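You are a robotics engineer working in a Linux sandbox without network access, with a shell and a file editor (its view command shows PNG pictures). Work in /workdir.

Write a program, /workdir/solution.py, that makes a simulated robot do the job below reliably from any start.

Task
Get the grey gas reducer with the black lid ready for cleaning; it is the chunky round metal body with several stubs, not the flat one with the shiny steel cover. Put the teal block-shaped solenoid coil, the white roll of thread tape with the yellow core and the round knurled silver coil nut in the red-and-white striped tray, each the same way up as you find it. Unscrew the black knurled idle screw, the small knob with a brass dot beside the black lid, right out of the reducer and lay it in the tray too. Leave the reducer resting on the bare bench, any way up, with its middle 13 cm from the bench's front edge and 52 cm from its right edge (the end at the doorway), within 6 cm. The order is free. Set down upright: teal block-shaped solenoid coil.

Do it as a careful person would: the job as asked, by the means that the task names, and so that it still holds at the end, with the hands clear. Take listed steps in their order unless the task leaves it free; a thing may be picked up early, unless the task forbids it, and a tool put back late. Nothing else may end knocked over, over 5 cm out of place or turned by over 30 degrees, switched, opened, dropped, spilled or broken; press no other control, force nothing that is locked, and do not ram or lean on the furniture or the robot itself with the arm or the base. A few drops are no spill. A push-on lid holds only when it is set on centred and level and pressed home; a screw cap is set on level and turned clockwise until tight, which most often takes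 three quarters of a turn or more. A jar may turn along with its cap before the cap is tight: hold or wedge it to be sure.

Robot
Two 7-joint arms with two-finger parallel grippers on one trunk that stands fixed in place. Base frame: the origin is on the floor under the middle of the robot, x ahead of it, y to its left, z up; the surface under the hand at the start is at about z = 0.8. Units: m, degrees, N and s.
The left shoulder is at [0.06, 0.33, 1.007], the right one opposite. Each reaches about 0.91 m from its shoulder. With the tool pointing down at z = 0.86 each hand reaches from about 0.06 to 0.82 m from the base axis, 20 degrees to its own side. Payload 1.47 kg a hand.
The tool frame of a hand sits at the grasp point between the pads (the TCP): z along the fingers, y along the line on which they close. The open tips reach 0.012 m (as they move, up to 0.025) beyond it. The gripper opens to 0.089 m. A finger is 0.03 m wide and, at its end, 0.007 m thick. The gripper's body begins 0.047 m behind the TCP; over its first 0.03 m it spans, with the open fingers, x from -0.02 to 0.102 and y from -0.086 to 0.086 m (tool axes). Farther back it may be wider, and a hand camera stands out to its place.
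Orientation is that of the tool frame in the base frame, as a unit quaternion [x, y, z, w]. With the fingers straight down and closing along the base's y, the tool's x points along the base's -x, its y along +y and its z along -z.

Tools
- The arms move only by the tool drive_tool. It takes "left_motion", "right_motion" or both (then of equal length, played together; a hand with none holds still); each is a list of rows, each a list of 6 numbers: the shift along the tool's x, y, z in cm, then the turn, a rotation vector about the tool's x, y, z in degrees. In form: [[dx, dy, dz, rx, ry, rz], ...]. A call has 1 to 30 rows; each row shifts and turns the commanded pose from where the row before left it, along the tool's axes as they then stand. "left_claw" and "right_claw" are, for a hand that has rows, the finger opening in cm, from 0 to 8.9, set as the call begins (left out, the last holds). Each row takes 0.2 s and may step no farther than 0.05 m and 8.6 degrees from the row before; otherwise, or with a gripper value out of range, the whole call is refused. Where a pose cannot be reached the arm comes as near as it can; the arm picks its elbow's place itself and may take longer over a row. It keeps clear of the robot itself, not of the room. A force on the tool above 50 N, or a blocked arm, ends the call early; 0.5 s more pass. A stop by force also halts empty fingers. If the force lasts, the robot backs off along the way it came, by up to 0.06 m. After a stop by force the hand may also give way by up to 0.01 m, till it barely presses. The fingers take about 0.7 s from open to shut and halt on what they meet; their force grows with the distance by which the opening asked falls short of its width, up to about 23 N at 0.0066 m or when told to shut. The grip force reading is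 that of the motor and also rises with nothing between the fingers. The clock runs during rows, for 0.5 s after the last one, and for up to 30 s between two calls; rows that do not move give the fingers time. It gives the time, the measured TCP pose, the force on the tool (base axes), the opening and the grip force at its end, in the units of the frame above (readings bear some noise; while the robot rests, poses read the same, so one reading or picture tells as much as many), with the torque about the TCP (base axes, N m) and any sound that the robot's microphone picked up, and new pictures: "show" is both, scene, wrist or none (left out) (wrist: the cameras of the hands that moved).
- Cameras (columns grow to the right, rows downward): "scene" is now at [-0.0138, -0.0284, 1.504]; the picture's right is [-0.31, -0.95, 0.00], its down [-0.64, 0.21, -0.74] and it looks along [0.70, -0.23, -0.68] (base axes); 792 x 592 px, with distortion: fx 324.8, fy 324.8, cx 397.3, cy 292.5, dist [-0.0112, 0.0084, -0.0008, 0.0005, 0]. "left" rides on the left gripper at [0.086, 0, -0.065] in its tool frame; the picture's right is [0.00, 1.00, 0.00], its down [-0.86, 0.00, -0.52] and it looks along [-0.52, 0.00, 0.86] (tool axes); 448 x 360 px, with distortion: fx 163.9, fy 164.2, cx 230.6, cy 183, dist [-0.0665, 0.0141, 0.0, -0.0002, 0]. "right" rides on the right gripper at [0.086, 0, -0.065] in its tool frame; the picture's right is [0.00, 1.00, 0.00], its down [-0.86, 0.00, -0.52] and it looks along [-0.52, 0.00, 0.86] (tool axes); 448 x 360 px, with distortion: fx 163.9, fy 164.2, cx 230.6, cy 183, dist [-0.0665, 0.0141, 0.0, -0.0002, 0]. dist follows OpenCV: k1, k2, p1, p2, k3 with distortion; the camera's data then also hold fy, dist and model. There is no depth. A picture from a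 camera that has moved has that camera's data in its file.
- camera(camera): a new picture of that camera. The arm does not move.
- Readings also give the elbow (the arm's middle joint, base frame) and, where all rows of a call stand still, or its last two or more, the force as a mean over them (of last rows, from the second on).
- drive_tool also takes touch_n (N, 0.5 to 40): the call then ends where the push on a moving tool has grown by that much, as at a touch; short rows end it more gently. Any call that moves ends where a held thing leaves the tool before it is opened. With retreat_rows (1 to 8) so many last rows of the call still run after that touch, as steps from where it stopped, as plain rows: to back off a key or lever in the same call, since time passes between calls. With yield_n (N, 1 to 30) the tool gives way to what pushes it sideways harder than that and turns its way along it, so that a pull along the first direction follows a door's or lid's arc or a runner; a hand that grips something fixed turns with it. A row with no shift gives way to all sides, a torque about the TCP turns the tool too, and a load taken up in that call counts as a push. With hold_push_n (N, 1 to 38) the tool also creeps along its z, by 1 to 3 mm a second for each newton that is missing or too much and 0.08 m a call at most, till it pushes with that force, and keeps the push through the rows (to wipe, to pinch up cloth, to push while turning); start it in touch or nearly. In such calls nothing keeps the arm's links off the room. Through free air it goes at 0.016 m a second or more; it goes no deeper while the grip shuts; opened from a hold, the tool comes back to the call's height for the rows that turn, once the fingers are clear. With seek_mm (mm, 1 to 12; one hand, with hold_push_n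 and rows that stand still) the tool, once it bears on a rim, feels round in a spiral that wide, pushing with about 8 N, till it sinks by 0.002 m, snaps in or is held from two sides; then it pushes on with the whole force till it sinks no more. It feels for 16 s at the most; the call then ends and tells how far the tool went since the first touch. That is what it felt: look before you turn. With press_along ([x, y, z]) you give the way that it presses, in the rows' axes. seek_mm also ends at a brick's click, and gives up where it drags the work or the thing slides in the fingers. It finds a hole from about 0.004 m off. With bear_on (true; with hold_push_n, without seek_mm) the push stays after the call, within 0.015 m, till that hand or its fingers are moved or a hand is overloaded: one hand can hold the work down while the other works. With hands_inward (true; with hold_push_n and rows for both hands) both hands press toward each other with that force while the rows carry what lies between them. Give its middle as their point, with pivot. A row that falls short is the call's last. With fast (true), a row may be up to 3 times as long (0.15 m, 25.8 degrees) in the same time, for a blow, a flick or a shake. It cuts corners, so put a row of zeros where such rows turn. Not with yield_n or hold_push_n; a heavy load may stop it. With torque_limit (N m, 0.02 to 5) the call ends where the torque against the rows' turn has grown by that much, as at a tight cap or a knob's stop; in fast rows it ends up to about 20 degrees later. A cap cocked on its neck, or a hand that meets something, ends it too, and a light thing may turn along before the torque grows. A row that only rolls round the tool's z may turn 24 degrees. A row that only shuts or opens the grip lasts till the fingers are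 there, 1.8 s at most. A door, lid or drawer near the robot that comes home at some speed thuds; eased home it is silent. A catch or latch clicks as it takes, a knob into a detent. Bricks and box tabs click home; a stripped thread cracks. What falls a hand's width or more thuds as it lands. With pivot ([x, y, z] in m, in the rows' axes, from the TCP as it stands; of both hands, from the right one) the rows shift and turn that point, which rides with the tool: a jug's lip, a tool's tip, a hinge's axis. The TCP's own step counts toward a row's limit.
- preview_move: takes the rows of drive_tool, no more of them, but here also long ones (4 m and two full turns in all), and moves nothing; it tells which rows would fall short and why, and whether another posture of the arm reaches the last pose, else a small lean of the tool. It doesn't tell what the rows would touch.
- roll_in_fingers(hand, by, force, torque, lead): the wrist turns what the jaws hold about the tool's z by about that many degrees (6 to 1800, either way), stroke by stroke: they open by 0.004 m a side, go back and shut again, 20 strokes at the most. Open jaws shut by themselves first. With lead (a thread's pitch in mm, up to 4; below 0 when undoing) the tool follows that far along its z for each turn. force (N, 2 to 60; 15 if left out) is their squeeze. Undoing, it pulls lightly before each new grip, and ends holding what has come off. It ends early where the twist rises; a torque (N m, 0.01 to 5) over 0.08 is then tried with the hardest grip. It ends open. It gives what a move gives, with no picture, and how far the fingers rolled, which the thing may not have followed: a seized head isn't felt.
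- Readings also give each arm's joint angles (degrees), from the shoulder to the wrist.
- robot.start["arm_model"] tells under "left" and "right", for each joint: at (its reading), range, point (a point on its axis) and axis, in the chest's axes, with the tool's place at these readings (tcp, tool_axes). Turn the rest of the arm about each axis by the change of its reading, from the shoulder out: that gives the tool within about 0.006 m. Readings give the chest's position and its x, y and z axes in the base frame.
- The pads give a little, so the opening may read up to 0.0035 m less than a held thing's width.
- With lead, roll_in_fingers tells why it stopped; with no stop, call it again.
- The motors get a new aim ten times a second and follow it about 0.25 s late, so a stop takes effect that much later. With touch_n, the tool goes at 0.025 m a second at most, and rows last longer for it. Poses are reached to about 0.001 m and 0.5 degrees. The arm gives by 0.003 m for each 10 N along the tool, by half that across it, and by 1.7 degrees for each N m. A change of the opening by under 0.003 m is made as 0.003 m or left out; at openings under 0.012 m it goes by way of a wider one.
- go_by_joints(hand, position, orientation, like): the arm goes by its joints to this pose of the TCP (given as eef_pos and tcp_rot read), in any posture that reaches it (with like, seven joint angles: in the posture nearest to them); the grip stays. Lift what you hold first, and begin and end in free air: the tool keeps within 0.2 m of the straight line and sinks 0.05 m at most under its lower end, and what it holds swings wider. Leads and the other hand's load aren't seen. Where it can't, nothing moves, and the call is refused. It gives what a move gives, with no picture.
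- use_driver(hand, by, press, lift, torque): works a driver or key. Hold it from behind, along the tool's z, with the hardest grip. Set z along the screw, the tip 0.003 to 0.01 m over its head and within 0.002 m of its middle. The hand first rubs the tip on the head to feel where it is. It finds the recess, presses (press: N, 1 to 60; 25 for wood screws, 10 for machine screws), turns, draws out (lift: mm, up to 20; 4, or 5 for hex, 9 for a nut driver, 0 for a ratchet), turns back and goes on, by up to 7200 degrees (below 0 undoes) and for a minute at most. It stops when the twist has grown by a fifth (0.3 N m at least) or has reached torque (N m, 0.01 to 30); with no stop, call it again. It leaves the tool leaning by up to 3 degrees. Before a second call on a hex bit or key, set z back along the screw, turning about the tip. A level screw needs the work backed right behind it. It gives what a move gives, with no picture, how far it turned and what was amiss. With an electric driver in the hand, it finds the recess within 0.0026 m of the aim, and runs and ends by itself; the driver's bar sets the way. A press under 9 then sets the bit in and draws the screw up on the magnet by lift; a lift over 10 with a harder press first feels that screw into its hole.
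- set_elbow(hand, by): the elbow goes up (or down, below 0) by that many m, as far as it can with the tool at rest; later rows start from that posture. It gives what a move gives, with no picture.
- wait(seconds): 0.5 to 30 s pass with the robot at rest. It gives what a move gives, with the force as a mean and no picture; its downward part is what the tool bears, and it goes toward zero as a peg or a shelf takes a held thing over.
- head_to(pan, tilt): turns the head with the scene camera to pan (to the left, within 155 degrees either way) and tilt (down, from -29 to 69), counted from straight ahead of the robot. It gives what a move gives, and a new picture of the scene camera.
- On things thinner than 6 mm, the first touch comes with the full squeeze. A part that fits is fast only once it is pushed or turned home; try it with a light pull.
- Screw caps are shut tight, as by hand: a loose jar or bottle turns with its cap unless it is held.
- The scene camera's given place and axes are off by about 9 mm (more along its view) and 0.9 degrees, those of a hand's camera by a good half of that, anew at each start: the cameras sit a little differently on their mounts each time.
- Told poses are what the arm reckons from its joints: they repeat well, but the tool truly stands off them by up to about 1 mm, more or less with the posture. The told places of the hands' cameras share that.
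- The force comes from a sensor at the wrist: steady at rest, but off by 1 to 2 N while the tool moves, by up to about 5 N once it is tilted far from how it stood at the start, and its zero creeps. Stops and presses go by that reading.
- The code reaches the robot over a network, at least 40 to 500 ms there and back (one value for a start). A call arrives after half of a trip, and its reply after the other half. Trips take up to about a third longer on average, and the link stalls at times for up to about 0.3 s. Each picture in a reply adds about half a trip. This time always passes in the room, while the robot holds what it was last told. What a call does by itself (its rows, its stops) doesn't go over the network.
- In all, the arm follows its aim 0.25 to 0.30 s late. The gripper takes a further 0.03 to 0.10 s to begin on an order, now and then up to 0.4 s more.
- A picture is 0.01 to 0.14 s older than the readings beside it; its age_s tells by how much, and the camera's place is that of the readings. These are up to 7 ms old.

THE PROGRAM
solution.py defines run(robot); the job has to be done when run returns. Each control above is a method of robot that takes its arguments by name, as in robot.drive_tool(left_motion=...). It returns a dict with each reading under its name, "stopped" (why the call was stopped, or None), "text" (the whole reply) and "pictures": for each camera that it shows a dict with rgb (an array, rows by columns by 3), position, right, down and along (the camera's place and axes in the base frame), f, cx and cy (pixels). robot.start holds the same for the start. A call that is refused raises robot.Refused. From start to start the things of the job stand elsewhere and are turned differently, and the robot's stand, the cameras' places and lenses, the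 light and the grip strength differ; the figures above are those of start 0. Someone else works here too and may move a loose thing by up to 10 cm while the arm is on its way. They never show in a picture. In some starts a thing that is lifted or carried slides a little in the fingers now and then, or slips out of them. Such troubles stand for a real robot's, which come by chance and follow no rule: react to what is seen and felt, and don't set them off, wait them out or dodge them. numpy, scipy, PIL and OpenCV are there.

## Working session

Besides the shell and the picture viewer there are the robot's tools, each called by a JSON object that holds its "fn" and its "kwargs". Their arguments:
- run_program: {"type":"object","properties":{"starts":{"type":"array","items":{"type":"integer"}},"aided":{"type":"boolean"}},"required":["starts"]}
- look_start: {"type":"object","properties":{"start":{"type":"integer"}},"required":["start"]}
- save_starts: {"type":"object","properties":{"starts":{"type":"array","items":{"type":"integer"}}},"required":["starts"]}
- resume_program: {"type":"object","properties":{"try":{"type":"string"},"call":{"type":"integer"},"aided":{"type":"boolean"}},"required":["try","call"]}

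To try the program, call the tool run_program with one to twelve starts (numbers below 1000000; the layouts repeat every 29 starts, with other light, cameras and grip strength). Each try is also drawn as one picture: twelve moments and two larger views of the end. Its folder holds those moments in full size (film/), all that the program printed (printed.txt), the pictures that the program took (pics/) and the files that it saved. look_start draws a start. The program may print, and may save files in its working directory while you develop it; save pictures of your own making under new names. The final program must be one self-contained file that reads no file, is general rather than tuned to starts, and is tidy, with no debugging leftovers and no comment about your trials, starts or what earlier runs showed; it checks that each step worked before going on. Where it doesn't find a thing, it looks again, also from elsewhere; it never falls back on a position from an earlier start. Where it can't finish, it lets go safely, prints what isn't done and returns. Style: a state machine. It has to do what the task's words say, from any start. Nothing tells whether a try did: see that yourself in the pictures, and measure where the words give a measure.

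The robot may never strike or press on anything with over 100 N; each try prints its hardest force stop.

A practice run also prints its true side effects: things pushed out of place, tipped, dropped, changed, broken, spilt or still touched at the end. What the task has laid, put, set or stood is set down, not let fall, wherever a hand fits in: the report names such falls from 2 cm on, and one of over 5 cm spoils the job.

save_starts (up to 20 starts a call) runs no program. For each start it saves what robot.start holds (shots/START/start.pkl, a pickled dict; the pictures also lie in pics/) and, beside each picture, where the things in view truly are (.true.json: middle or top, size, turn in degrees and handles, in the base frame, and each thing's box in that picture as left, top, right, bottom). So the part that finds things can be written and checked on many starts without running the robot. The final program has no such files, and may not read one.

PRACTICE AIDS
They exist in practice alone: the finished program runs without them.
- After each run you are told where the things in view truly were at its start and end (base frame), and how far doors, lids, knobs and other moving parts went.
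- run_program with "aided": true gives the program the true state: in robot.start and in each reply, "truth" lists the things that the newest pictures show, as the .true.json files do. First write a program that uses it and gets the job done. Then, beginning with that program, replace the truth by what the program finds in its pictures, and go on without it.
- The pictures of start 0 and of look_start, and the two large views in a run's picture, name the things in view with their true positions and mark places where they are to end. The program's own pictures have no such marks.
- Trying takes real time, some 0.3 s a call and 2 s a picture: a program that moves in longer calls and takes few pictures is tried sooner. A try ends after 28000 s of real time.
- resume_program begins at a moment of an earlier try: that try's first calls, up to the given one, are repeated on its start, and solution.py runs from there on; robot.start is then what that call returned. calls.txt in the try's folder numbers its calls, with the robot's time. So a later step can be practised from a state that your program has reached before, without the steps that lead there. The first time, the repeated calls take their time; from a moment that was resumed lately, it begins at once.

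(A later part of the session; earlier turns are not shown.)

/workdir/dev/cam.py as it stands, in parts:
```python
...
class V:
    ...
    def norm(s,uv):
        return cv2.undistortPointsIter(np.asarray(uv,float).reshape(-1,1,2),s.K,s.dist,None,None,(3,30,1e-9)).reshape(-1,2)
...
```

```bash
mkdir -p /workdir/src; cd /workdir; cat > src/00_head.py <<'E'
"""Gets the gas reducer ready for cleaning: small parts and idle screw into the tray, reducer to its place."""
import itertools
from collections import Counter, namedtuple
from enum import Enum, auto

import cv2
import numpy as np
from scipy import ndimage
from scipy.optimize import least_squares, minimize
from scipy.spatial import cKDTree
from scipy.spatial.transform import Rotation

BENCH_Z = 0.8
MAT_Z = BENCH_Z + 0.005
GOAL_FROM_CORNER = np.array([0.13, 0.52])  # from the front edge, from the right edge
UP = np.array([0.0, 0.0, 1.0])
STILL = [0.0] * 6

Pose = namedtuple("Pose", "p R")
Spot = namedtuple("Spot", "xy z yaw")  # where a thing stands: its axis, the height of its foot, its heading


class Setback(Exception):
    """A step did not come out as planned."""


# ---------------------------------------------------------------- geometry

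def unit(v):
    v = np.asarray(v, float)
    return v / np.linalg.norm(v, axis=-1, keepdims=True)


def wrap(angle, period=360.0):
    return (angle + period / 2) % period - period / 2


def level(azimuth):
    """The level unit vector that points to this azimuth."""
    return np.array([np.cos(np.radians(azimuth)), np.sin(np.radians(azimuth)), 0.0])


def azimuth_of(v):
    return float(np.degrees(np.arctan2(v[1], v[0])))


def turn_about(axis, angle):
    x, y, z = axis
    k = np.array([[0, -z, y], [z, 0, -x], [-y, x, 0]])
    a = np.radians(angle)
    return np.eye(3) + np.sin(a) * k + (1 - np.cos(a)) * k @ k


def rz(angle):
    return turn_about(UP, angle)


def rotation_vector(R):
    return Rotation.from_matrix(R).as_rotvec(degrees=True)


def frame(z, x):
    z = unit(z)
    x = unit(x - z * (z @ x))
    return np.column_stack([x, np.cross(z, x), z])


def downward(heading, tilt=0.0):
    """Fingers down, hand camera toward heading; a tilt lifts the camera and points the fingers that way."""
    t = np.radians(tilt)
    return frame(np.sin(t) * level(heading) - np.cos(t) * UP, level(heading))


def swing(z):
    """The shortest rotation that takes straight down to z."""
    axis = np.cross(-UP, z)
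    if np.linalg.norm(axis) < 1e-6:
        return np.eye(3)
    return turn_about(unit(axis), np.degrees(np.arccos(np.clip(-z[2], -1, 1))))


def heading_of(R):
    return azimuth_of(swing(R[:, 2]).T @ R[:, 0])


def shifted(pose, by):
    return Pose(pose.p + by, pose.R)


def at_height(pose, z):
    return Pose(np.append(pose.p[:2], z), pose.R)


def backed(pose, distance):
    return shifted(pose, -distance * pose.R[:, 2])


def gap(a, b):
    """Distance and angle between two poses."""
    return np.linalg.norm(a.p - b.p), np.linalg.norm(rotation_vector(a.R.T @ b.R))


def between(a, b, step, turn, yaw=None):
    """Poses on the straight way from a to b; yaw is the change of heading, by default the shortest."""
    start = heading_of(a.R)
    if yaw is None:
        yaw = wrap(heading_of(b.R) - start)
    lean = np.degrees(np.arccos(np.clip(a.R[:, 2] @ b.R[:, 2], -1, 1)))
    count = int(np.ceil(max(np.linalg.norm(b.p - a.p) / step, (abs(yaw) + 1.3 * lean) / turn, 1)))
    return [Pose(a.p + (b.p - a.p) * t,
                 swing(unit(a.R[:, 2] * (1 - t) + b.R[:, 2] * t)) @ downward(start + yaw * t))
            for t in np.arange(1, count + 1) / count]

E
cat > src/10_arm.py <<'E'

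# ---------------------------------------------------------------- the arms

CAMERA_PLACE = np.array([0.086, 0.0, -0.065])
CAMERA_AXIS = unit([-0.518, 0.0, 0.855])
TRAVEL_Z = 1.04
WIDE_OPEN = 0.089


def fingertip(opening):
    """How far the tips reach beyond the TCP: the fingers swing forward as they shut."""
    return np.sqrt(0.055 ** 2 - (opening / 2 - 0.009) ** 2) - 0.030


def hand_shape(opening):
    """Fingers, knuckles, body, camera and wrist as spheres (x, y, z, radius) in the tool frame."""
    half, tip = opening / 2, fingertip(opening)
    spheres = [(x, side * (half + r), z, r) for x in (-0.011, 0.0, 0.011) for side in (-1, 1)
               for z, r in ((tip - 0.004, 0.004), (tip - 0.014, 0.005), (tip - 0.026, 0.007), (tip - 0.040, 0.009))]
    spheres += [(0.0, y, -0.067, 0.020) for y in np.linspace(-1, 1, 7) * (half + 0.022)]
    spheres += [(x, y, -0.062, 0.015) for x in (0.035, 0.06, 0.087) for y in (-0.012, 0.012)]
    spheres += [(0.0, y, z, 0.040) for y in (-0.02, 0.02) for z in (-0.10, -0.13)]
    spheres += [(0.0, 0.0, z, 0.048) for z in (-0.17, -0.21, -0.25)]
    return np.array(spheres)


def looking_at(target, eye, heading):
    """The tool pose whose camera is at eye and looks at target."""
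    R = frame(np.asarray(target) - eye, level(heading)) @ frame(CAMERA_AXIS, level(0)).T
    return Pose(np.asarray(eye) - R @ CAMERA_PLACE, R)


class Link:
    """The robot together with its newest readings."""

    def __init__(self, robot):
        self.robot = robot
        self.reading = robot.start

    def call(self, control, **arguments):
        try:
            self.reading = getattr(self.robot, control)(**arguments)
        except self.robot.Refused as refusal:
            raise Setback(f"{control} was refused: {refusal}") from refusal
        dev_reply(self.reading)  #DEV
        return self.reading


class Arm:
    """One arm: its kinematics, its moves and its camera."""

    def __init__(self, link, name):
        self.link, self.name = link, name
        self.side = 1 if name == "left" else -1
        start = link.robot.start
        model = start["arm_model"][name]
        axes, chest = np.array(start["chest axes"]).T, np.array(start["chest position"])
        self.zero = np.array(model["at"], float)
        self.limits = np.array(model["range"], float)
        self.points = np.array(model["point"]) @ axes.T + chest
        self.axes = unit(np.array(model["axis"]) @ axes.T)
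        self.tool = Pose(axes @ model["tcp"] + chest, axes @ np.array(model["tool_axes"]).T)
        self.shoulder = self.points[0]
        self.rest = Pose(self.shoulder + [0.24, 0.10 * self.side, 0.12], downward(20 * self.side))
        self.camera_error = None

    # readings

    def read(self, key):
        return np.array(self.link.reading[f"{self.name}_{key}"], float)

    @property
    def pose(self):
        return Pose(self.read("eef_pos"), Rotation.from_quat(self.read("tcp_rot")).as_matrix())

    @property
    def joints(self):
        return self.read("joint angles")

    @property
    def opening(self):
        return float(self.read("opening"))

    @property
    def force(self):
        return self.read("mean force" if f"{self.name}_mean force" in self.link.reading else "force")

    def look(self):
        picture = self.link.robot.camera(camera=self.name)["pictures"][self.name]
        return View(picture, self.camera_error)

    # kinematics

    def forward(self, joints):
        R, shift, points, axes = np.eye(3), np.zeros(3), [], []
        for axis, point, angle in zip(self.axes, self.points, joints - self.zero):
            points.append(R @ point + shift)
            axes.append(R @ axis)
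            turn = turn_about(axis, angle)
            shift = shift + R @ (point - turn @ point)
            R = R @ turn
        return Pose(R @ self.tool.p + shift, R @ self.tool.R), np.array(points), np.array(axes)

    def inverse(self, pose, joints, rounds=30):
        """Joint angles near the given ones that reach the pose clear of all limits, or None."""
        low, high = self.limits[:, 0] + 5, self.limits[:, 1] - 5
        low[3], high[3] = 33, 168  # the elbow neither stretched nor folded shut
        for _ in range(rounds):
            now, points, axes = self.forward(joints)
            error = np.concatenate([pose.p - now.p, 0.25 * np.radians(rotation_vector(pose.R @ now.R.T))])
            if np.linalg.norm(error) < 5e-4:
                return joints
            jacobian = np.vstack([np.cross(axes, now.p - points).T, 0.25 * axes.T])
            for _ in range(3):
                step = np.degrees(jacobian.T @ np.linalg.solve(jacobian @ jacobian.T + 2e-4 * np.eye(6), error))
                blocked = ((joints <= low) & (step < 0)) | ((joints >= high) & (step > 0))
                if not blocked.any():
                    break
                jacobian[:, blocked] = 0
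            joints = np.clip(joints + step * min(1, 20 / max(abs(step).max(), 1e-9)), low, high)
        return None

    def bearing(self, pose):
        """The azimuth of the wrist as seen from the shoulder."""
        return azimuth_of(backed(pose, 0.25).p - self.shoulder)

    def posture(self, pose):
        """An elbow-up posture for the pose, or None."""
        bearing = self.bearing(pose)
        roll = np.clip(wrap(8 + self.side * (heading_of(pose.R) - bearing)), -160, 160)
        joints = self.inverse(pose, np.array([-self.side * bearing, 20, 0, 105, 0, 60, roll]))
        return None if joints is None or joints[5] < -20 or abs(joints[2]) > 100 else joints

    def winding(self, pose, joints):
        """The heading of the pose, counted on through full turns as the last joint is."""
        expected = self.bearing(pose) + self.side * (joints[6] - 8)
        return expected + wrap(heading_of(pose.R) - expected)

    def follows(self, poses, joints):
        """The posture after following these poses from the given one, or None if one is out of reach."""
        for pose in poses:
            if joints is not None:
                joints = self.inverse(pose, joints, rounds=15)
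        return joints

    # moves

    def rows(self, rows, opening=None, **options):
        """Plays rows; returns why they were stopped, or None."""
        options[f"{self.name}_motion"] = rows
        if opening is not None:
            options[f"{self.name}_claw"] = round(100 * min(opening, WIDE_OPEN), 2)
        return self.link.call("drive_tool", **options)["stopped"]

    def play(self, poses, opening=None, **options):
        """Goes through the poses, one a row; returns why it was stopped, or None."""
        (p, R), rows = self.pose, []
        for pose in poses:
            shift = np.round(100 * R.T @ (pose.p - p), 2)
            turn = np.round(rotation_vector(R.T @ pose.R), 2)
            rows.append([*shift.tolist(), *turn.tolist()])
            p, R = p + R @ shift / 100, R @ Rotation.from_rotvec(turn, degrees=True).as_matrix()
        for first in range(0, len(rows), 30):
            stopped = self.rows(rows[first:first + 30], opening, **options)
            if stopped:
                return stopped
        return None

    def go(self, goal, step=0.04, turn=7.0, yaw=None, opening=None):
        """A straight move through free air."""
        self.arrive(between(self.pose, goal, step, turn, yaw), opening)

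    def arrive(self, poses, opening=None):
        stopped = self.play(poses, opening)
        distance, angle = gap(self.pose, poses[-1])
        log('   go', self.name, poses[-1].p.round(3), 'err %.1f mm %.1f deg' % (distance * 1000, angle), self.joints.round().astype(int), stopped or '') if stopped or distance > 0.002 or angle > 1 else None  #DEV
        if stopped or distance > 0.008 or angle > 4:
            raise Setback(stopped or f"the {self.name} hand fell short of its aim")

    def feel(self, goal, force=2.5):
        """Creeps toward the goal; returns whether something was touched on the way."""
        return bool(self.play(between(self.pose, goal, 0.003, 2.0), touch_n=force))

    def grip(self, opening):
        self.rows([STILL] * 5, opening)
        return self.opening

    def travel(self, goal, opening=None, height=TRAVEL_Z):
        """Goes to a pose in free air by way of a height that clears everything on the bench."""
        joints = self.posture(goal)
        if joints is None:
            raise Setback(f"the {self.name} hand cannot reach its aim")
        here = self.pose
        leave, reach = (at_height(pose, max(pose.p[2], height)) for pose in (here, goal))
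        yaw = self.winding(goal, joints) - self.winding(here, self.joints)
        way = (between(here, leave, 0.04, 7.0) + [leave] + between(leave, reach, 0.04, 7.0, yaw)
               + [reach] + between(reach, goal, 0.03, 7.0))
        if self.play(way, opening):
            raise Setback(f"the {self.name} hand was stopped on its way")
        distance, angle = gap(self.pose, goal)
        log('   travel', self.name, goal.p.round(3), 'err %.1f mm %.1f deg' % (distance * 1000, angle), self.joints.round().astype(int), joints.round().astype(int)) if distance > 0.002 or angle > 1 else None  #DEV
        if distance > 0.005 or angle > 3:
            self.rise(height)
            self.link.call("go_by_joints", hand=self.name, position=reach.p.tolist(),
                           orientation=Rotation.from_matrix(reach.R).as_quat().tolist(), like=joints.tolist())
            self.go(goal, step=0.03)

    def rise(self, height=TRAVEL_Z):
        if self.pose.p[2] < height - 0.005:
            self.play(between(self.pose, at_height(self.pose, height), 0.03, 7.0))

    def park(self):
        if gap(self.pose, self.rest)[0] > 0.02:
            self.travel(self.rest)

E
cat > src/20_view.py <<'E'

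# ---------------------------------------------------------------- pictures

class View:
    """A picture with the camera that took it."""

    def __init__(self, picture, error=None):
        self.rgb = np.ascontiguousarray(picture["rgb"], np.uint8)
        self.K = np.array([[picture["f"], 0, picture["cx"]],
                           [0, picture.get("fy", picture["f"]), picture["cy"]], [0, 0, 1]], float)
        self.dist = np.array(picture.get("dist", np.zeros(5)), float)
        u, _, vt = np.linalg.svd(np.column_stack([picture["right"], picture["down"], picture["along"]]))
        self.told = Pose(np.array(picture["position"], float), u @ vt)
        self.correct(np.zeros(6) if error is None else error)

    def correct(self, error):
        """Applies the camera's mounting error: a shift and a rotation vector in its own axes."""
        self.p = self.told.p + self.told.R @ error[:3]
        self.R = self.told.R @ Rotation.from_rotvec(error[3:]).as_matrix()

    def project(self, points):
        q = (points - self.p) @ self.R
        depth = np.maximum(q[..., 2], 1e-3)
        x, y = np.clip(q[..., 0] / depth, -3, 3), np.clip(q[..., 1] / depth, -3, 3)
        k1, k2, p1, p2 = self.dist[:4]
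        r2 = x * x + y * y
        gain = 1 + k1 * r2 + k2 * r2 * r2
        u = x * gain + 2 * p1 * x * y + p2 * (r2 + 2 * x * x)
        v = y * gain + p1 * (r2 + 2 * y * y) + 2 * p2 * x * y
        return np.stack([u * self.K[0, 0] + self.K[0, 2], v * self.K[1, 1] + self.K[1, 2]], -1)

    def directions(self, pixels):
        """The lines of sight through these pixels, in the camera's axes."""
        flat = cv2.undistortPointsIter(np.asarray(pixels, float).reshape(-1, 1, 2), self.K, self.dist, None, None,
                                       (cv2.TERM_CRITERIA_COUNT, 20, 0)).reshape(-1, 2)
        return np.column_stack([flat, np.ones(len(flat))])

E
cat > dev/devhead.py <<'E'

import time as _time
TRUTH = {}
NOW = [0.0]
EXPECT = {}
NAMES = {'teal solenoid coil': 'coil', 'thread tape spool': 'tape', 'knurled coil nut': 'nut', 'striped card tray': 'tray',
         'black-lidded gas reducer': 'reducer', 'black knurled idle screw': 'screw'}
np.set_printoptions(suppress=True, linewidth=200)


def log(*a):
    print('%6.1f' % NOW[0], *a)


def dev_reply(r):
    NOW[0] = r.get('time_s', NOW[0])
    if r.get('sound'):
        log('SOUND', r['sound'])
    for t in r.get('truth', []) or []:
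        if 'centre' in t:
            n = NAMES.get(t['name'], t['name'])
            old = TRUTH.get(n)
            if old is not None and (np.linalg.norm(np.subtract(old['centre'], t['centre'])) > 0.004 or abs(wrap(old['yaw'] - t['yaw'])) > 5 or abs(old['tilt'] - t['tilt']) > 4):
                log('   ~', n, old['centre'], old['yaw'], old['tilt'], '->', t['centre'], t['yaw'], t['tilt'])
            TRUTH[n] = t


class Spy:
    def __init__(self, robot):
        self._r = robot
        self.n = 0
        dev_reply(robot.start)

    def __getattr__(self, k):
        return getattr(self._r, k)

    def camera(self, **k):
        r = self._r.camera(**k)
        self.n += 1
        dev_reply(r)
        return r

E
cat > dev/build.py <<'E'
import sys,glob,re
final='final' in sys.argv
extra=[a for a in sys.argv[1:] if a.endswith('.py')]
parts=sorted(glob.glob('/workdir/src/*.py'))
txt=''
for i,f in enumerate(parts):
    txt+=open(f).read()
    if i==0 and not final: txt+=open('/workdir/dev/devhead.py').read()
for f in extra: txt+='\n\n'+open(f).read()
if final:
    txt='\n'.join(l for l in txt.split('\n') if not l.rstrip().endswith('#DEV'))
    txt=txt.rstrip()+'\n'
out='/workdir/dev/lib.py' if 'lib' in sys.argv else '/workdir/solution.py'
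open(out,'w').write(txt); compile(txt,out,'exec'); print(out,txt.count('\n'),'lines')
E
ls runs/010_start9 runs/010_start9/pics | head -30; cat runs/010_start9/pics/*right.json | head -3 | cut -c1-900
```

```text
runs/010_start9:
calls.txt
film
film.png
pics
printed.txt
solution.py

runs/010_start9/pics:
200_right.json
200_right.png
240_right.json
240_right.png
280_right.json
280_right.png
320_right.json
320_right.png
353_right.json
353_right.png
356_right.json
356_right.png
358_right.json
358_right.png
360_right.json
360_right.png
{"position": [0.5029, -0.0547, 0.9477], "right": [-0.0712, 0.5024, 0.8617], "down": [0.7428, -0.5498, 0.3818], "along": [0.6657, 0.6673, -0.3341], "f": 163.9, "cx": 230.6, "cy": 183.0, "fy": 164.2, "dist": [-0.0665, 0.0141, 0.0, -0.0002, 0], "model": "radial", "age_s": 0.092}{"position": [0.5029, -0.0559, 0.9488], "right": [-0.069, 0.5024, 0.8618], "down": [0.7439, -0.5498, 0.3801], "along": [0.6648, 0.6673, -0.3358], "f": 163.9, "cx": 230.6, "cy": 183.0, "fy": 164.2, "dist": [-0.0665, 0.0141, 0.0, -0.0002, 0], "model": "radial", "age_s": 0.108}{"position": [0.5027, -0.057, 0.9485], "right": [-0.0701, 0.5007, 0.8628], "down": [0.7447, -0.5493, 0.3793], "along": [0.6637, 0.669, -0.3343], "f": 163.9, "cx": 230.6, "cy": 183.0, "fy": 164.2, "dist": [-0.0665, 0.0141, 0.0, -0.0002, 0], "model": "radial", "age_s": 0.111}{"position": [0.5023, -0.0574, 0.9488], "right": [-0.07, 0.5004, 0.863], "d
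```

```bash
cd /workdir; cat > src/05_things.py <<'E'

# ---------------------------------------------------------------- the things

Part = namedtuple("Part", "width height slot")  # slot: its place in the tray, along and across
PARTS = {"tape": Part(0.054, 0.016, (0.002, 0.0)),
         "coil": Part(0.036, 0.039, (-0.048, 0.0)),
         "nut": Part(0.019, 0.013, (0.058, 0.022))}
SCREW_SLOT = (0.062, -0.014)
TRAY_FLOOR, TRAY_RIM = 0.002, 0.021
TRAY_INSIDE, TRAY_OUTSIDE = np.array([0.085, 0.045]), np.array([0.094, 0.054])  # half lengths

# The reducer's own frame: origin in its middle, z along the stubs and the screw, the lid facing -y. It rests on the
# rim of its drum and two rear pins, which gives it this tilt and this height of its middle.
REDUCER_TILT, REDUCER_RISE = 61.0, 0.052
KNOB_TOP = np.array([0.0718, -0.0342, 0.0645])
KNOB_WIDTH, SCREW_LENGTH, SCREW_PITCH = 0.0186, 0.032, 0.001
DRUM_GRIP, DRUM_WIDTH = np.array([0.004, -0.026, 0.035]), 0.075
# Its cylinders in mm: the axis, the other two coordinates of the axis, the two ends, the radius, the finish.
REDUCER_CYLINDERS = [
    ("y", (3.5, -20.5), -48, 2, 69, "metal"), ("y", (3.5, -20.5), 2, 6, 72, "metal"),
    ("y", (3.5, -20.5), -58, -48, 66, "black"),
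    ("y", (71.8, 18.5), -59, 4, 13.7, "metal"), ("y", (71.8, 18.5), -63.5, -59, 7, "brass"),
    ("z", (71.8, -34.2), 18, 46, 10.5, "metal"), ("z", (71.8, -34.2), 50, 64.5, 9.3, "black"),
    ("z", (40.5, -23), 30, 53, 14, "metal"), ("z", (40.5, -23), 53, 93, 7.8, "metal"),
    ("z", (-33.5, -23), 30, 53, 14, "metal"), ("z", (-33.5, -23), 53, 93, 7.8, "metal"),
    ("z", (3.5, -23), 45, 66, 12.5, "metal"),
    ("z", (-70, -26), 0, 55, 13, "metal"), ("z", (-70, -26), 55, 94, 6, "metal"),
    ("y", (32.3, 10.5), 6, 30, 8, "metal"), ("y", (32.3, 10.5), 30, 63.5, 4, "metal"),
    ("y", (-25, 10), 6, 30, 10, "metal"), ("y", (-25, 10), 30, 62, 4, "brass"),
] + [("y", (3.5 + 73.3 * np.cos(a), -20.5 + 73.3 * np.sin(a)), -55, 6, 5, "metal")
     for a in np.radians(np.arange(0, 360, 60))]


def reducer_frame(spot):
    R = rz(spot.yaw) @ turn_about((1, 0, 0), -REDUCER_TILT)
    return Pose(np.append(spot.xy, spot.z + REDUCER_RISE), R)


def spot_frame(spot):
    return Pose(np.append(spot.xy, spot.z), rz(spot.yaw))


def placed(points, pose):
    return points @ pose.R.T + pose.p


def cylinder_surface(radius, low, high, spacing):
    """Points and normals on a cylinder round the z axis."""
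    def ring(r):
        a = np.linspace(0, 2 * np.pi, max(int(2 * np.pi * r / spacing), 1 if r == 0 else 6), endpoint=False)
        return np.column_stack([np.cos(a), np.sin(a), np.zeros(len(a))])

    points, normals = [], []
    for z in np.linspace(low, high, int((high - low) / spacing) + 2):
        normals.append(ring(radius))
        points.append(radius * normals[-1] + z * UP)
    for r in np.linspace(0, radius, int(radius / spacing) + 2)[:-1]:
        for z, sign in ((low, -1), (high, 1)):
            points.append(r * ring(r) + z * UP)
            normals.append(np.tile(sign * UP, (len(points[-1]), 1)))
    return np.vstack(points), np.vstack(normals)


def box_surface(low, high, spacing=0.003):
    axes = [np.linspace(a, b, int((b - a) / spacing) + 2) for a, b in zip(low, high)]
    grid = np.stack(np.meshgrid(*axes), -1).reshape(-1, 3)
    return grid[(np.isclose(grid, low) | np.isclose(grid, high)).any(1)]


def reducer_surface():
    points = []
    for axis, (a, b), low, high, radius, _ in REDUCER_CYLINDERS:
        shell = cylinder_surface(radius, low, high, 4.0)[0] + [a, b, 0]
        points.append(shell[:, [0, 2, 1]] if axis == "y" else shell)
    return np.vstack(points) / 1000


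def tray_surface():
    (a, b), (c, d) = TRAY_INSIDE, TRAY_OUTSIDE
    walls = [box_surface((a, -d, 0.004), (c, d, TRAY_RIM)), box_surface((-c, b, 0.004), (c, d, TRAY_RIM))]
    return np.vstack(walls + [wall * [-1, -1, 1] for wall in walls])


# Surfaces in the frame of each thing's Spot; the coil's terminals point along its x.
SHAPES = {
    "tape": cylinder_surface(0.0275, 0.0, 0.016, 0.003)[0],
    "nut": cylinder_surface(0.010, 0.0, 0.013, 0.003)[0],
    "coil": np.vstack([box_surface((-0.018, -0.018, 0.0), (0.018, 0.018, 0.039)),
                       box_surface((0.018, -0.010, 0.010), (0.033, 0.010, 0.030))]),
    "screw": cylinder_surface(0.018, 0.0, 0.019, 0.003)[0],
    "tray": tray_surface(),
    "reducer": placed(reducer_surface(), reducer_frame(Spot(np.zeros(2), 0.0, 0.0))),
}


class Obstacles:
    """The surfaces of known things, for keeping clear of them."""

    def __init__(self, spots):
        surfaces = [placed(SHAPES[name], spot_frame(spot)) for name, spot in spots.items()]
        self.tree = cKDTree(np.vstack(surfaces + [np.zeros((1, 3))]))

    def clearance(self, spheres, poses):
        """The least distance of the spheres (x, y, z, radius) from any thing, over these poses."""
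        centres = np.stack([placed(spheres[:, :3], pose) for pose in poses])
        return float((np.minimum(self.tree.query(centres, distance_upper_bound=0.1)[0], 0.1) - spheres[:, 3]).min())


def as_spheres(points, every=5):
    return np.column_stack([points[::every], np.zeros(len(points[::every]))])


def relative(pose, base):
    return Pose(base.R.T @ (pose.p - base.p), base.R.T @ pose.R)


def compose(base, pose):
    return Pose(base.p + base.R @ pose.p, base.R @ pose.R)


def in_tray(spot, tray):
    offset = relative(spot_frame(spot), spot_frame(tray)).p
    return bool((abs(offset[:2]) < TRAY_INSIDE).all())

E
cat > src/40_plan.py <<'E'

# ---------------------------------------------------------------- planning

Plan = namedtuple("Plan", "arm grasp target")  # the arm, its pose at the grasp, the Spot that the thing goes to
GRASP_PLAY, RELEASE_PLAY = 0.020, 0.007  # by how much the fingers stand wider than the thing
HOVER = 0.075


def part_grasp(name, spot, heading, tilt):
    """The pose that holds a small part low down, the fingertips just clear of what it stands on."""
    part, t = PARTS[name], np.radians(tilt)
    tip = fingertip(part.width)
    lowest = 0.002 + 0.2 * max(part.height - 0.016, 0.0)
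    p = np.append(spot.xy, spot.z + lowest + tip * np.cos(t) + 0.015 * np.sin(t))
    return Pose(p - (tip - 0.008) * np.sin(t) * level(heading), downward(heading, tilt))


def carried(grasp, source, target):
    """Where the tool is once the thing that it grasped at source stands at target."""
    return compose(spot_frame(target), relative(grasp, spot_frame(source)))


def free_places(name, tray, obstacles):
    """Spots in the tray with room for the part, those near its slot first, each with its room."""
    slot = np.array(PARTS[name].slot)
    grid = slot + 0.004 * np.stack(np.meshgrid(np.arange(-35, 36), np.arange(-16, 17)), -1).reshape(-1, 2)
    grid = grid[(abs(grid) < TRAY_INSIDE - PARTS[name].width / 2).all(1)]
    body, places = as_spheres(SHAPES[name]), []
    for offset in grid[np.argsort(np.linalg.norm(grid - slot, axis=1))]:
        for turn in (180, 0, 90, -90) if name == "coil" else (0,):
            spot = Spot(placed(np.append(offset, 0), spot_frame(tray))[:2], tray.z + TRAY_FLOOR, tray.yaw + turn)
            room = obstacles.clearance(body, [spot_frame(spot)])
            if room > 0.003:
                places.append((spot, 0.15 * np.linalg.norm(offset - slot) - min(room, 0.005) + 1e-5 * abs(turn - 180)))
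        if len(places) >= 24:
            break
    return places


def plan_part(name, known, arms):
    """Chooses arm, grasp and place in the tray for a small part."""
    spot, part = known[name], PARTS[name]
    obstacles = Obstacles({other: s for other, s in known.items() if other != name})
    hand, releasing = hand_shape(part.width + GRASP_PLAY), hand_shape(part.width + RELEASE_PLAY)
    headings = spot.yaw + np.array([0, 180]) if name == "coil" else np.arange(-180, 180, 15)
    grasps = []
    for arm, heading, tilt in itertools.product(arms, headings, (0, 15, 30)):
        grasp = part_grasp(name, spot, heading, tilt)
        room = obstacles.clearance(hand, [shifted(grasp, rise * UP) for rise in (0.0, 0.025, 0.05, HOVER)])
        twist = abs(wrap(heading - arm.bearing(grasp)))
        if room > 0.001 and twist < 160:
            grasps.append((-min(room, 0.025) + 0.0004 * tilt + 0.00005 * twist + 0.008 * (arm.side > 0), arm, grasp))
    places = free_places(name, known["tray"], obstacles)
    for _, arm, grasp in sorted(grasps, key=lambda option: option[0]):
        joints = arm.posture(shifted(grasp, HOVER * UP))
        joints = arm.follows([grasp], joints)
        if joints is None:
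            continue
        options = []
        for place, cost in places:
            turns = (wrap(place.yaw - spot.yaw),) if name == "coil" else np.arange(-165, 180, 15)
            for turn in turns:
                target = place._replace(yaw=spot.yaw + turn)
                release = carried(grasp, spot, target)
                room = obstacles.clearance(releasing, [release, shifted(release, 0.02 * UP)])
                if room > 0.0 and abs(wrap(heading_of(release.R) - arm.bearing(release))) < 150:
                    options.append((cost - min(room, 0.008) + 0.00001 * abs(turn), target, release))
        for _, target, release in sorted(options, key=lambda option: option[0])[:6]:
            end = arm.posture(release)
            if end is not None:
                yaw = arm.winding(release, end) - arm.winding(grasp, joints)
                if arm.follows(between(grasp, release, 0.06, 20.0, yaw), joints) is not None:
                    return Plan(arm, grasp, target._replace(yaw=spot.yaw + yaw))
    raise Setback(f"no way was found to take the {name} to the tray")


def screw_grip(reducer, out, roll=0.0):
    """The pose that holds the knob at the fingertips when it is screwed out that far."""
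    body = reducer_frame(reducer)
    return Pose(placed(KNOB_TOP + (0.0155 + out) * UP, body), frame(-body.R[:, 2], body.R[:, 0]) @ rz(20 + roll))


def drum_grip(reducer):
    body = reducer_frame(reducer)
    return Pose(placed(DRUM_GRIP, body), frame(-body.R[:, 2], body.R[:, 0]))


def screw_release(tray, arm):
    """The pose at which the held screw, leaning, just meets the floor of the tray."""
    for tilt in (40, 25, 10):
        R = downward(tray.yaw, tilt)
        tip = placed(np.array([SCREW_SLOT[0] + 0.008, SCREW_SLOT[1], TRAY_FLOOR + 0.002]), spot_frame(tray))
        pose = backed(Pose(tip, R), 0.0155 + SCREW_LENGTH)
        if arm.posture(pose) is not None:
            return pose
    raise Setback("the tray is out of reach")

E
cat > src/50_job.py <<'E'

# ---------------------------------------------------------------- the job

class State(Enum):
    SURVEY = auto()
    CHOOSE = auto()
    APPROACH_PART = auto()
    PICK_PART = auto()
    CARRY_PART = auto()
    SET_PART_DOWN = auto()
    APPROACH_SCREW = auto()
    UNSCREW = auto()
    LAY_SCREW = auto()
    GRIP_REDUCER = auto()
    CARRY_REDUCER = auto()
    RECOVER = auto()
    INSPECT = auto()
    FINISH = auto()
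    DONE = auto()


TASKS = ("tape", "coil", "nut", "screw", "reducer")
MOST_TRIES = 5
# Where the right camera goes for the survey: what it looks at (x, y), from where (x, y, z), the hand's heading.
SURVEY = [((0.42, -0.15), (0.34, -0.16, 1.20), 170), ((0.58, -0.02), (0.42, -0.08, 1.12), 150),
          ((0.60, 0.00), (0.50, 0.08, 1.12), 100), ((0.55, -0.02), (0.58, 0.06, 1.13), 50),
          ((0.52, -0.05), (0.66, -0.04, 1.14), 0), ((0.56, -0.02), (0.62, -0.17, 1.12), -45),
          ((0.58, -0.02), (0.52, -0.21, 1.10), -85), ((0.62, 0.0), (0.60, -0.08, 1.15), 10)]


class Job:
    def __init__(self, robot):
        self.link = Link(robot)
        self.right, self.left = Arm(self.link, "right"), Arm(self.link, "left")
        self.arm = self.right
        self.known = {}
        self.goal = None
        self.done = set()
        self.tries = Counter()
        self.task = None
        self.plan = None
        self.holding = False
        self.screw_out = 0.0

    def run(self):
        state = State.SURVEY
        while state is not State.DONE:
            log(state.name, self.task or '')  #DEV
            try:
                state = getattr(self, state.name.lower())()
            except Setback as setback:
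                log('SETBACK', setback)  #DEV
                self.tries["setbacks"] += 1
                state = State.RECOVER if self.tries["setbacks"] < 12 else State.DONE

    def use(self, arm):
        if arm is not self.arm:
            self.arm.park()
            self.arm = arm

    def obstacles(self, *without):
        return Obstacles({name: spot for name, spot in self.known.items() if name not in without})

    def see(self, name, views):
        """Updates what is known of a thing; returns how far it lies from where it was thought to be."""
        before, spot = self.known.pop(name, None), find(name, views, self.known)
        if spot is None:
            raise Setback(f"the {name} was not seen")
        self.known[name] = spot
        return np.inf if before is None else np.linalg.norm(spot.xy - before.xy) + 0.0005 * abs(wrap(spot.yaw - before.yaw)) * (name in ("coil", "reducer", "tray"))

    def survey(self):
        self.left.park()
        views = []
        for target, eye, heading in SURVEY:
            self.right.travel(looking_at((*target, MAT_Z), np.array(eye), heading), opening=WIDE_OPEN)
            views.append(self.right.look())
        for name in ("tray", "reducer", *PARTS):
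            self.see(name, views)
        self.goal = self.known["tray"].xy + [0, 0.24]
        return State.CHOOSE

    def choose(self):
        self.task = next((task for task in TASKS if task not in self.done and self.tries[task] < MOST_TRIES), None)
        if self.task is None:
            return State.INSPECT
        self.tries[self.task] += 1
        return {"screw": State.APPROACH_SCREW, "reducer": State.GRIP_REDUCER}.get(self.task, State.APPROACH_PART)

    def approach_part(self):
        name = self.task
        self.plan = plan_part(name, self.known, (self.right, self.left))
        arm, grasp, target = self.plan
        log('   plan', arm.name, grasp.p.round(3), round(heading_of(grasp.R)), round(np.degrees(np.arccos(-grasp.R[2, 2]))), 'turn', round(target.yaw - self.known[name].yaw), 'slot', (relative(spot_frame(target), spot_frame(self.known['tray'])).p * 1000).round())  #DEV
        self.use(arm)
        arm.travel(shifted(grasp, HOVER * UP), opening=PARTS[name].width + GRASP_PLAY)
        before = self.known[name]
        if self.see(name, [arm.look()]) > 0.012:
            return State.CHOOSE
        self.plan = self.plan._replace(grasp=carried(grasp, before, self.known[name] if name == "coil" else self.known[name]._replace(yaw=before.yaw)))
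        return State.PICK_PART

    def pick_part(self):
        arm, grasp, _ = self.plan
        name, part = self.task, PARTS[self.task]
        arm.go(shifted(grasp, (part.height + 0.006) * UP), step=0.02)
        if self.see(name, [arm.look()]) > 0.004:
            return State.CHOOSE
        if arm.feel(grasp):
            raise Setback(f"the fingers met something on their way down to the {name}")
        width = arm.grip(part.width - 0.010)
        log('   width', width, arm.read('grip_force'), arm.force)  #DEV
        if abs(width - part.width) > 0.005:
            raise Setback(f"the fingers did not close on the {name}")
        self.holding = True
        return State.CARRY_PART

    def carry_part(self):
        arm, grasp, target = self.plan
        name, source = self.task, self.known[self.task]
        release = carried(grasp, source, target)
        yaw = target.yaw - source.yaw
        load = np.vstack([hand_shape(PARTS[name].width), as_spheres(placed(SHAPES[name], relative(spot_frame(source), grasp)))])
        obstacles = self.obstacles(name)
        for lift in np.arange(0.028, 0.2, 0.008):
            start, end = shifted(grasp, lift * UP), at_height(release, grasp.p[2] + lift)
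            way = between(start, end, 0.02, 5.0, yaw)
            if obstacles.clearance(load, way) > 0.008:
                break
        log('   lift', round(lift, 3))  #DEV
        arm.arrive(between(arm.pose, start, 0.01, 5.0) + [start] + way)
        before = self.known["tray"]
        self.see("tray", [arm.look()])
        self.plan = self.plan._replace(grasp=carried(release, before, self.known["tray"]))
        return State.SET_PART_DOWN

    def set_part_down(self):
        arm, release, _ = self.plan
        name = self.task
        arm.go(at_height(release, arm.pose.p[2]), step=0.02, turn=5.0)
        touched = arm.feel(shifted(release, -0.004 * UP))
        log('   down', touched, ((arm.pose.p - release.p) * 1000).round(1), arm.force, arm.opening)  #DEV
        arm.grip(PARTS[name].width + RELEASE_PLAY)
        log('   open', arm.force)  #DEV
        self.holding = False
        arm.go(shifted(release, HOVER * UP), step=0.015)
        self.see(name, [arm.look()])
        if in_tray(self.known[name], self.known["tray"]):
            self.done.add(name)
        return State.CHOOSE

    def approach_screw(self):
        self.use(self.right)
        arm = self.arm
        self.look_at_reducer()
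        grip = screw_grip(self.known["reducer"], self.screw_out, 30)
        arm.travel(backed(grip, 0.06), opening=0.027)
        views = [arm.look()]
        arm.go(backed(screw_grip(self.known["reducer"], self.screw_out, -30), 0.04))
        views.append(arm.look())
        arm.go(backed(grip, 0.025))
        views.append(arm.look())
        if self.see("reducer", views) > 0.005:
            arm.go(backed(grip, 0.08))
            return State.CHOOSE
        if arm.feel(screw_grip(self.known["reducer"], self.screw_out, 30)):
            raise Setback("the fingers met something on their way to the screw")
        return State.UNSCREW

    def look_at_reducer(self):
        arm, spot = self.arm, self.known["reducer"]
        middle, views = reducer_frame(spot).p, []
        for turn, reach, height, heading in ((0, 0.17, 0.20, -20), (55, 0.17, 0.17, 0), (80, 0.10, 0.24, 20)):
            pose = looking_at(middle, middle + reach * level(spot.yaw + turn) + height * UP, spot.yaw + heading)
            if arm.posture(pose) is not None:
                arm.travel(pose, opening=WIDE_OPEN, height=1.0)
                views.append(arm.look())
        self.see("reducer", views)

    def unscrew(self):
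        arm = self.arm
        grip = screw_grip(self.known["reducer"], self.screw_out, 30)
        for stroke in range(STROKES):
            arm.play([grip] + [grip] * 0, opening=0.027) if stroke == 0 else None
            rest = arm.force
            arm.rows([STILL] * 3 + [[0, 0, 0, 0, 0, -20]] * 3 + [[0, 0, -0.12, 0, 0, 0]] + [STILL] * 3, 0.010)
            pull = (arm.force - rest) @ arm.pose.R
            if stroke % 8 == 0 or stroke > 62: log('   stroke', stroke, pull.round(1), arm.opening, ((arm.pose.p - grip.p) @ grip.R * 1000).round(1))  #DEV
            self.screw_out += SCREW_PITCH / 6
            if pull[2] < 0.8:
                arm.rows([[0, 0, -0.15, 0, 0, 0]] + [STILL] * 3)
                log('   more', ((arm.force - rest) @ arm.pose.R).round(1))  #DEV
                if ((arm.force - rest) @ arm.pose.R)[2] < 0.8:
                    self.holding = True
                    arm.go(backed(arm.pose, 0.035), step=0.005)
                    return State.LAY_SCREW
            grip = backed(grip, SCREW_PITCH / 6)
            turned = Pose(grip.p, arm.pose.R)
            arm.play([turned] * 2 + [Pose(grip.p, grip.R @ rz(a)) for a in (-40, -20, 0)] + [grip] * 0, opening=0.027)
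        arm.go(backed(grip, 0.06))
        self.done.add("screw")
        return State.CHOOSE

    def lay_screw(self):
        arm = self.arm
        release = screw_release(self.known["tray"], arm)
        arm.travel(shifted(release, 0.05 * UP), height=arm.pose.p[2])
        self.see("tray", [arm.look()])
        release = screw_release(self.known["tray"], arm)
        arm.go(shifted(release, 0.025 * UP), step=0.015)
        touched = arm.feel(shifted(release, -0.006 * UP), 1.5)
        log('   down', touched, ((arm.pose.p - release.p) * 1000).round(1), arm.force, arm.opening)  #DEV
        arm.grip(KNOB_WIDTH + RELEASE_PLAY)
        self.holding = False
        arm.go(shifted(release, HOVER * UP), step=0.015)
        self.see("screw", [arm.look()])
        self.done.add("screw")
        return State.CHOOSE

    def grip_reducer(self):
        self.use(self.right)
        arm = self.arm
        self.look_at_reducer()
        arm.travel(backed(drum_grip(self.known["reducer"]), 0.10), opening=WIDE_OPEN)
        if self.see("reducer", [arm.look()]) > 0.005:
            return State.CHOOSE
        grip = drum_grip(self.known["reducer"])
        arm.go(backed(grip, 0.085), step=0.02)
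        if arm.feel(grip, 4.0):
            raise Setback("the fingers met something on their way round the reducer")
        width = arm.grip(0.05)
        log('   width', width, arm.force)  #DEV
        if abs(width - DRUM_WIDTH) > 0.006:
            raise Setback("the fingers did not close on the reducer")
        self.holding = True
        return State.CARRY_REDUCER

    def carry_reducer(self):
        arm, source = self.arm, self.known["reducer"]
        grip = arm.pose
        target = Spot(self.goal, BENCH_Z, source.yaw + 30)
        release = carried(grip, source, target)
        start = shifted(grip, 0.015 * UP)
        end = at_height(release, start.p[2])
        via = at_height(carried(grip, source, Spot(np.array([self.goal[0] + 0.07, (source.xy[1] + self.goal[1]) / 2]), BENCH_Z, source.yaw + 20)), start.p[2])
        stopped = arm.play(between(grip, start, 0.004, 3.0) + [start] * 3)
        log('   lifted', stopped, arm.force, arm.opening, ((arm.pose.p - start.p) * 1000).round(1))  #DEV
        arm.arrive(between(arm.pose, via, 0.012, 3.0) + between(via, end, 0.012, 3.0))
        log('   carried', arm.force, arm.opening, arm.joints)  #DEV
        touched = arm.feel(shifted(release, -0.008 * UP), 9.0)
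        log('   down', touched, ((arm.pose.p - release.p) * 1000).round(1), arm.force, arm.opening)  #DEV
        arm.grip(WIDE_OPEN)
        self.holding = False
        arm.go(backed(arm.pose, 0.10), step=0.015)
        self.see("reducer", [arm.look()])
        self.done.add("reducer")
        return State.CHOOSE

    def recover(self):
        arm = self.arm
        log('   recover', arm.pose.p, arm.opening, arm.force)  #DEV
        arm.look()
        self.holding = False
        arm.grip(min(arm.opening + 0.015, WIDE_OPEN))
        arm.play(between(arm.pose, backed(arm.pose, 0.08), 0.02, 7.0))
        arm.rise()
        views = [arm.look()]
        for name in ("tray", "reducer", *PARTS):
            self.see(name, views)
        return State.CHOOSE

    def inspect(self):
        self.use(self.right)
        self.arm.travel(looking_at((*(self.goal + self.known["tray"].xy) / 2, BENCH_Z), np.array([0.45, -0.05, 1.15]), 90), opening=WIDE_OPEN)
        self.arm.look()
        return State.FINISH

    def finish(self):
        self.arm.park()
        return State.DONE


def run(robot):
    robot = Spy(robot)  #DEV
    Job(robot).run()
E
cat > dev/aid.py <<'E'
STROKES = 2


def find(name, views, known):
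    t = TRUTH.get(name)
    if t is None:
        return None
    c = np.array(t['centre'])
    if name == 'tray':
        return Spot(c[:2], BENCH_Z, wrap(t['yaw'] - 90, 180) + 90)
    if name == 'reducer':
        return Spot(c[:2], c[2] - REDUCER_RISE, t['yaw'])
    if name == 'coil':
        yaw = t['yaw'] - 90
        return Spot(c[:2] - 0.0075 * level(yaw)[:2], t['foot_top_z'][0], yaw)
    return Spot(c[:2], t['foot_top_z'][0], 0.0)
E
python3 dev/build.py dev/aid.py; python3 dev/build.py dev/aid.py lib
cat > dev/t5.py <<'E'
import sys,pickle,json,time; sys.path.insert(0,'dev')
from lib import *
import lib
class Fake:
    def __init__(s,n):
        s.start=pickle.load(open(f'shots/{n}/start.pkl','rb'))
        s.start['truth']=sum([json.load(open(f'shots/{n}/pics/000_{c}.true.json'))['things'] for c in ('scene','left','right')],[])
for n in (0,1,6,26,22):
    lib.TRUTH.clear(); j=Job(Spy(Fake(n)))
    for name in ('tray','reducer',*PARTS): j.see(name,[])
    if n==0:
        for tg,eye,h in SURVEY:
            p=looking_at((*tg,MAT_Z),np.array(eye),h); print(p.p.round(3),p.R[:,2].round(2),np.round(j.right.posture(p)) if j.right.posture(p) is not None else None)
        print(j.right.posture(j.right.rest),j.left.posture(j.left.rest))
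    for name in PARTS:
        t=time.time(); arm,g,tg=plan_part(name,j.known,(j.right,j.left))
        print(n,name,arm.name,g.p.round(3),round(heading_of(g.R)),round(np.degrees(np.arccos(-g.R[2,2]))),'turn',round(tg.yaw-j.known[name].yaw),(relative(spot_frame(tg),spot_frame(j.known['tray'])).p*1000).round(),round(wrap(tg.yaw-j.known['tray'].yaw)),'%.1fs'%(time.time()-t))
        j.known[name]=tg
    r=j.known['reducer']
    for nm,p in (('screw',screw_grip(r,0,30)),('screw',screw_grip(r,0,-30)),('sback',backed(screw_grip(r,0,30),0.06)),('drum',drum_grip(r)),('dback',backed(drum_grip(r),.1)),('lay',screw_release(j.known['tray'],j.right)),('goal',drum_grip(Spot(j.known['tray'].xy+[0,.24],.8,198)))):
        q=j.right.posture(p); print('  ',nm,None if q is None else q.round())
E
python3 dev/t5.py
```

```text
/workdir/solution.py 931 lines
/workdir/dev/lib.py 931 lines
[ 0.398 -0.165  1.109] [-0.33  0.12 -0.94] [  15.   -6.    2.   99.   13.  103. -152.]
[ 0.495 -0.086  1.043] [-0.02  0.44 -0.9 ] [  12.   -3.    6.  113.   28.   65. -145.]
[0.533 0.018 1.038] [ 0.2   0.29 -0.93] [ 31.   7.   3. 104.   9.  50. -73.]
[0.546 0.007 1.043] [ 0.26  0.17 -0.95] [ 34.   8.   1. 101.  -0.  53. -16.]
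[ 0.585 -0.042  1.063] [ 0.15 -0.03 -0.99] [32. 19. -1. 79. -6. 76. 32.]
[ 0.575 -0.104  1.047] [ 0.22  0.06 -0.97] [ 24.   6.  -0. 100.  -2.  61.  71.]
[ 0.529 -0.123  1.037] [ 0.25  0.02 -0.97] [ 27.  -4.  -1. 114.  -6.  57. 114.]
[ 0.566 -0.064  1.049] [ 0.56  0.27 -0.78] [ 29.  -5.  -1. 126.  -4.  21.  25.]
[-22.19310046 -40.35652466  -0.22838811 124.95128442  -0.15233606  95.40351815  -2.38628744] [-22.22437746 -40.34743254  -0.25017534 124.93853495  -0.16032188  95.40628813  -2.42173416]
0 tape right [0.575 0.105 0.829] 150 0 turn 0 [2. 0. 2.] -90 0.4s
0 coil right [ 0.594 -0.002  0.84 ] -35 30 turn 125 [-48.  -0.   2.] -180 0.1s
0 nut right [ 0.655 -0.06   0.832] 0 0 turn -90 [58. 14.  2.] -180 0.4s
   screw [  -1.   36.   30.   96.   69.   35. -153.]
   screw [ -30.   63.   70.  102.   -2.   16. -170.]
   sback [  -3.   27.   25.  102.   71.   43. -154.]
   drum [ -14.   67.   59.   77.    9.   26. -170.]
   dback [ -31.   60.   66.   90.    9.   29. -170.]
   lay [  14.    7.   16.  139.   71.   34. -121.]
   goal [ -26.   64.   76.  121.   -3.   18. -170.]
1 tape right [0.617 0.131 0.832] 45 15 turn -15 [2. 0. 2.] -105 0.6s
1 coil right [ 0.644 -0.002  0.84 ] -35 30 turn 125 [-48.  -0.   2.] -180 0.1s
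1 nut right [ 0.705 -0.06   0.832] 0 0 turn -90 [58. 14.  2.] -180 0.5s
   screw [   0.   45.   29.   83.   59.   37. -145.]
   screw [ -24.   67.   68.   87.   -4.   23. -170.]
   sback [  -4.   37.   26.   90.   62.   43. -147.]
   drum [  -3.   74.   53.   53.   11.   38. -170.]
   dback [ -21.   64.   61.   73.    9.   38. -170.]
   lay [   8.   14.   19.  130.   64.   35. -118.]
   goal [ -23.   67.   74.  111.   -5.   26. -170.]
6 tape right [0.524 0.076 0.829] 30 0 turn 0 [2. 0. 2.] -90 0.4s
6 coil right [ 0.544 -0.102  0.84 ] -35 30 turn 125 [-48.  -0.   2.] -180 0.1s
6 nut right [ 0.605 -0.16   0.832] 0 0 turn -90 [58. 14.  2.] -180 0.5s
   screw [  -8.   21.   23.  114.   77.   47. -164.]
   screw [ -53.   64.   79.  120.   -9.   17. -170.]
   sback [ -11.   15.   18.  118.   74.   55. -162.]
   drum [ -38.   65.   70.  101.    2.   22. -170.]
   dback [ -54.   61.   77.  108.    2.   31. -170.]
   lay [   8.   -8.    9.  154.   68.   43. -129.]
   goal [ -49.   64.   82.  142.   -8.   18. -170.]
26 tape right [0.623 0.139 0.832] 45 15 turn -15 [2. 0. 2.] -105 0.6s
26 coil right [ 0.644 -0.002  0.84 ] -35 30 turn 125 [-48.  -0.   2.] -180 0.1s
26 nut right [ 0.705 -0.06   0.832] 0 0 turn -90 [58. 14.  2.] -180 0.5s
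   screw [   0.   45.   29.   83.   59.   37. -145.]
   screw [ -24.   67.   68.   87.   -4.   23. -170.]
   sback [  -4.   37.   26.   90.   63.   43. -147.]
   drum [  -3.   74.   53.   53.   11.   38. -170.]
   dback [ -21.   64.   61.   73.    9.   38. -170.]
   lay [   8.   14.   19.  130.   64.   35. -118.]
   goal [ -23.   67.   74.  111.   -5.   26. -170.]
22 tape right [ 0.575 -0.031  0.829] 135 0 turn 15 [2. 0. 2.] -75 0.4s
22 coil right [ 0.594 -0.102  0.84 ] -35 30 turn 125 [-48.  -0.   2.] -180 0.1s
22 nut right [ 0.655 -0.16   0.832] 0 0 turn -90 [58. 14.  2.] -180 0.4s
   screw [  -9.   30.   25.  103.   70.   46. -158.]
   screw [ -47.   67.   76.  108.  -10.   23. -170.]
   sback [ -13.   24.   21.  106.   69.   53. -158.]
   drum [ -30.   69.   66.   86.    1.   30. -170.]
   dback [ -45.   64.   72.   94.    1.   36. -170.]
   lay [   2.    1.   12.  145.   64.   44. -128.]
   goal [ -46.   67.   80.  132.  -10.   25. -170.]
```

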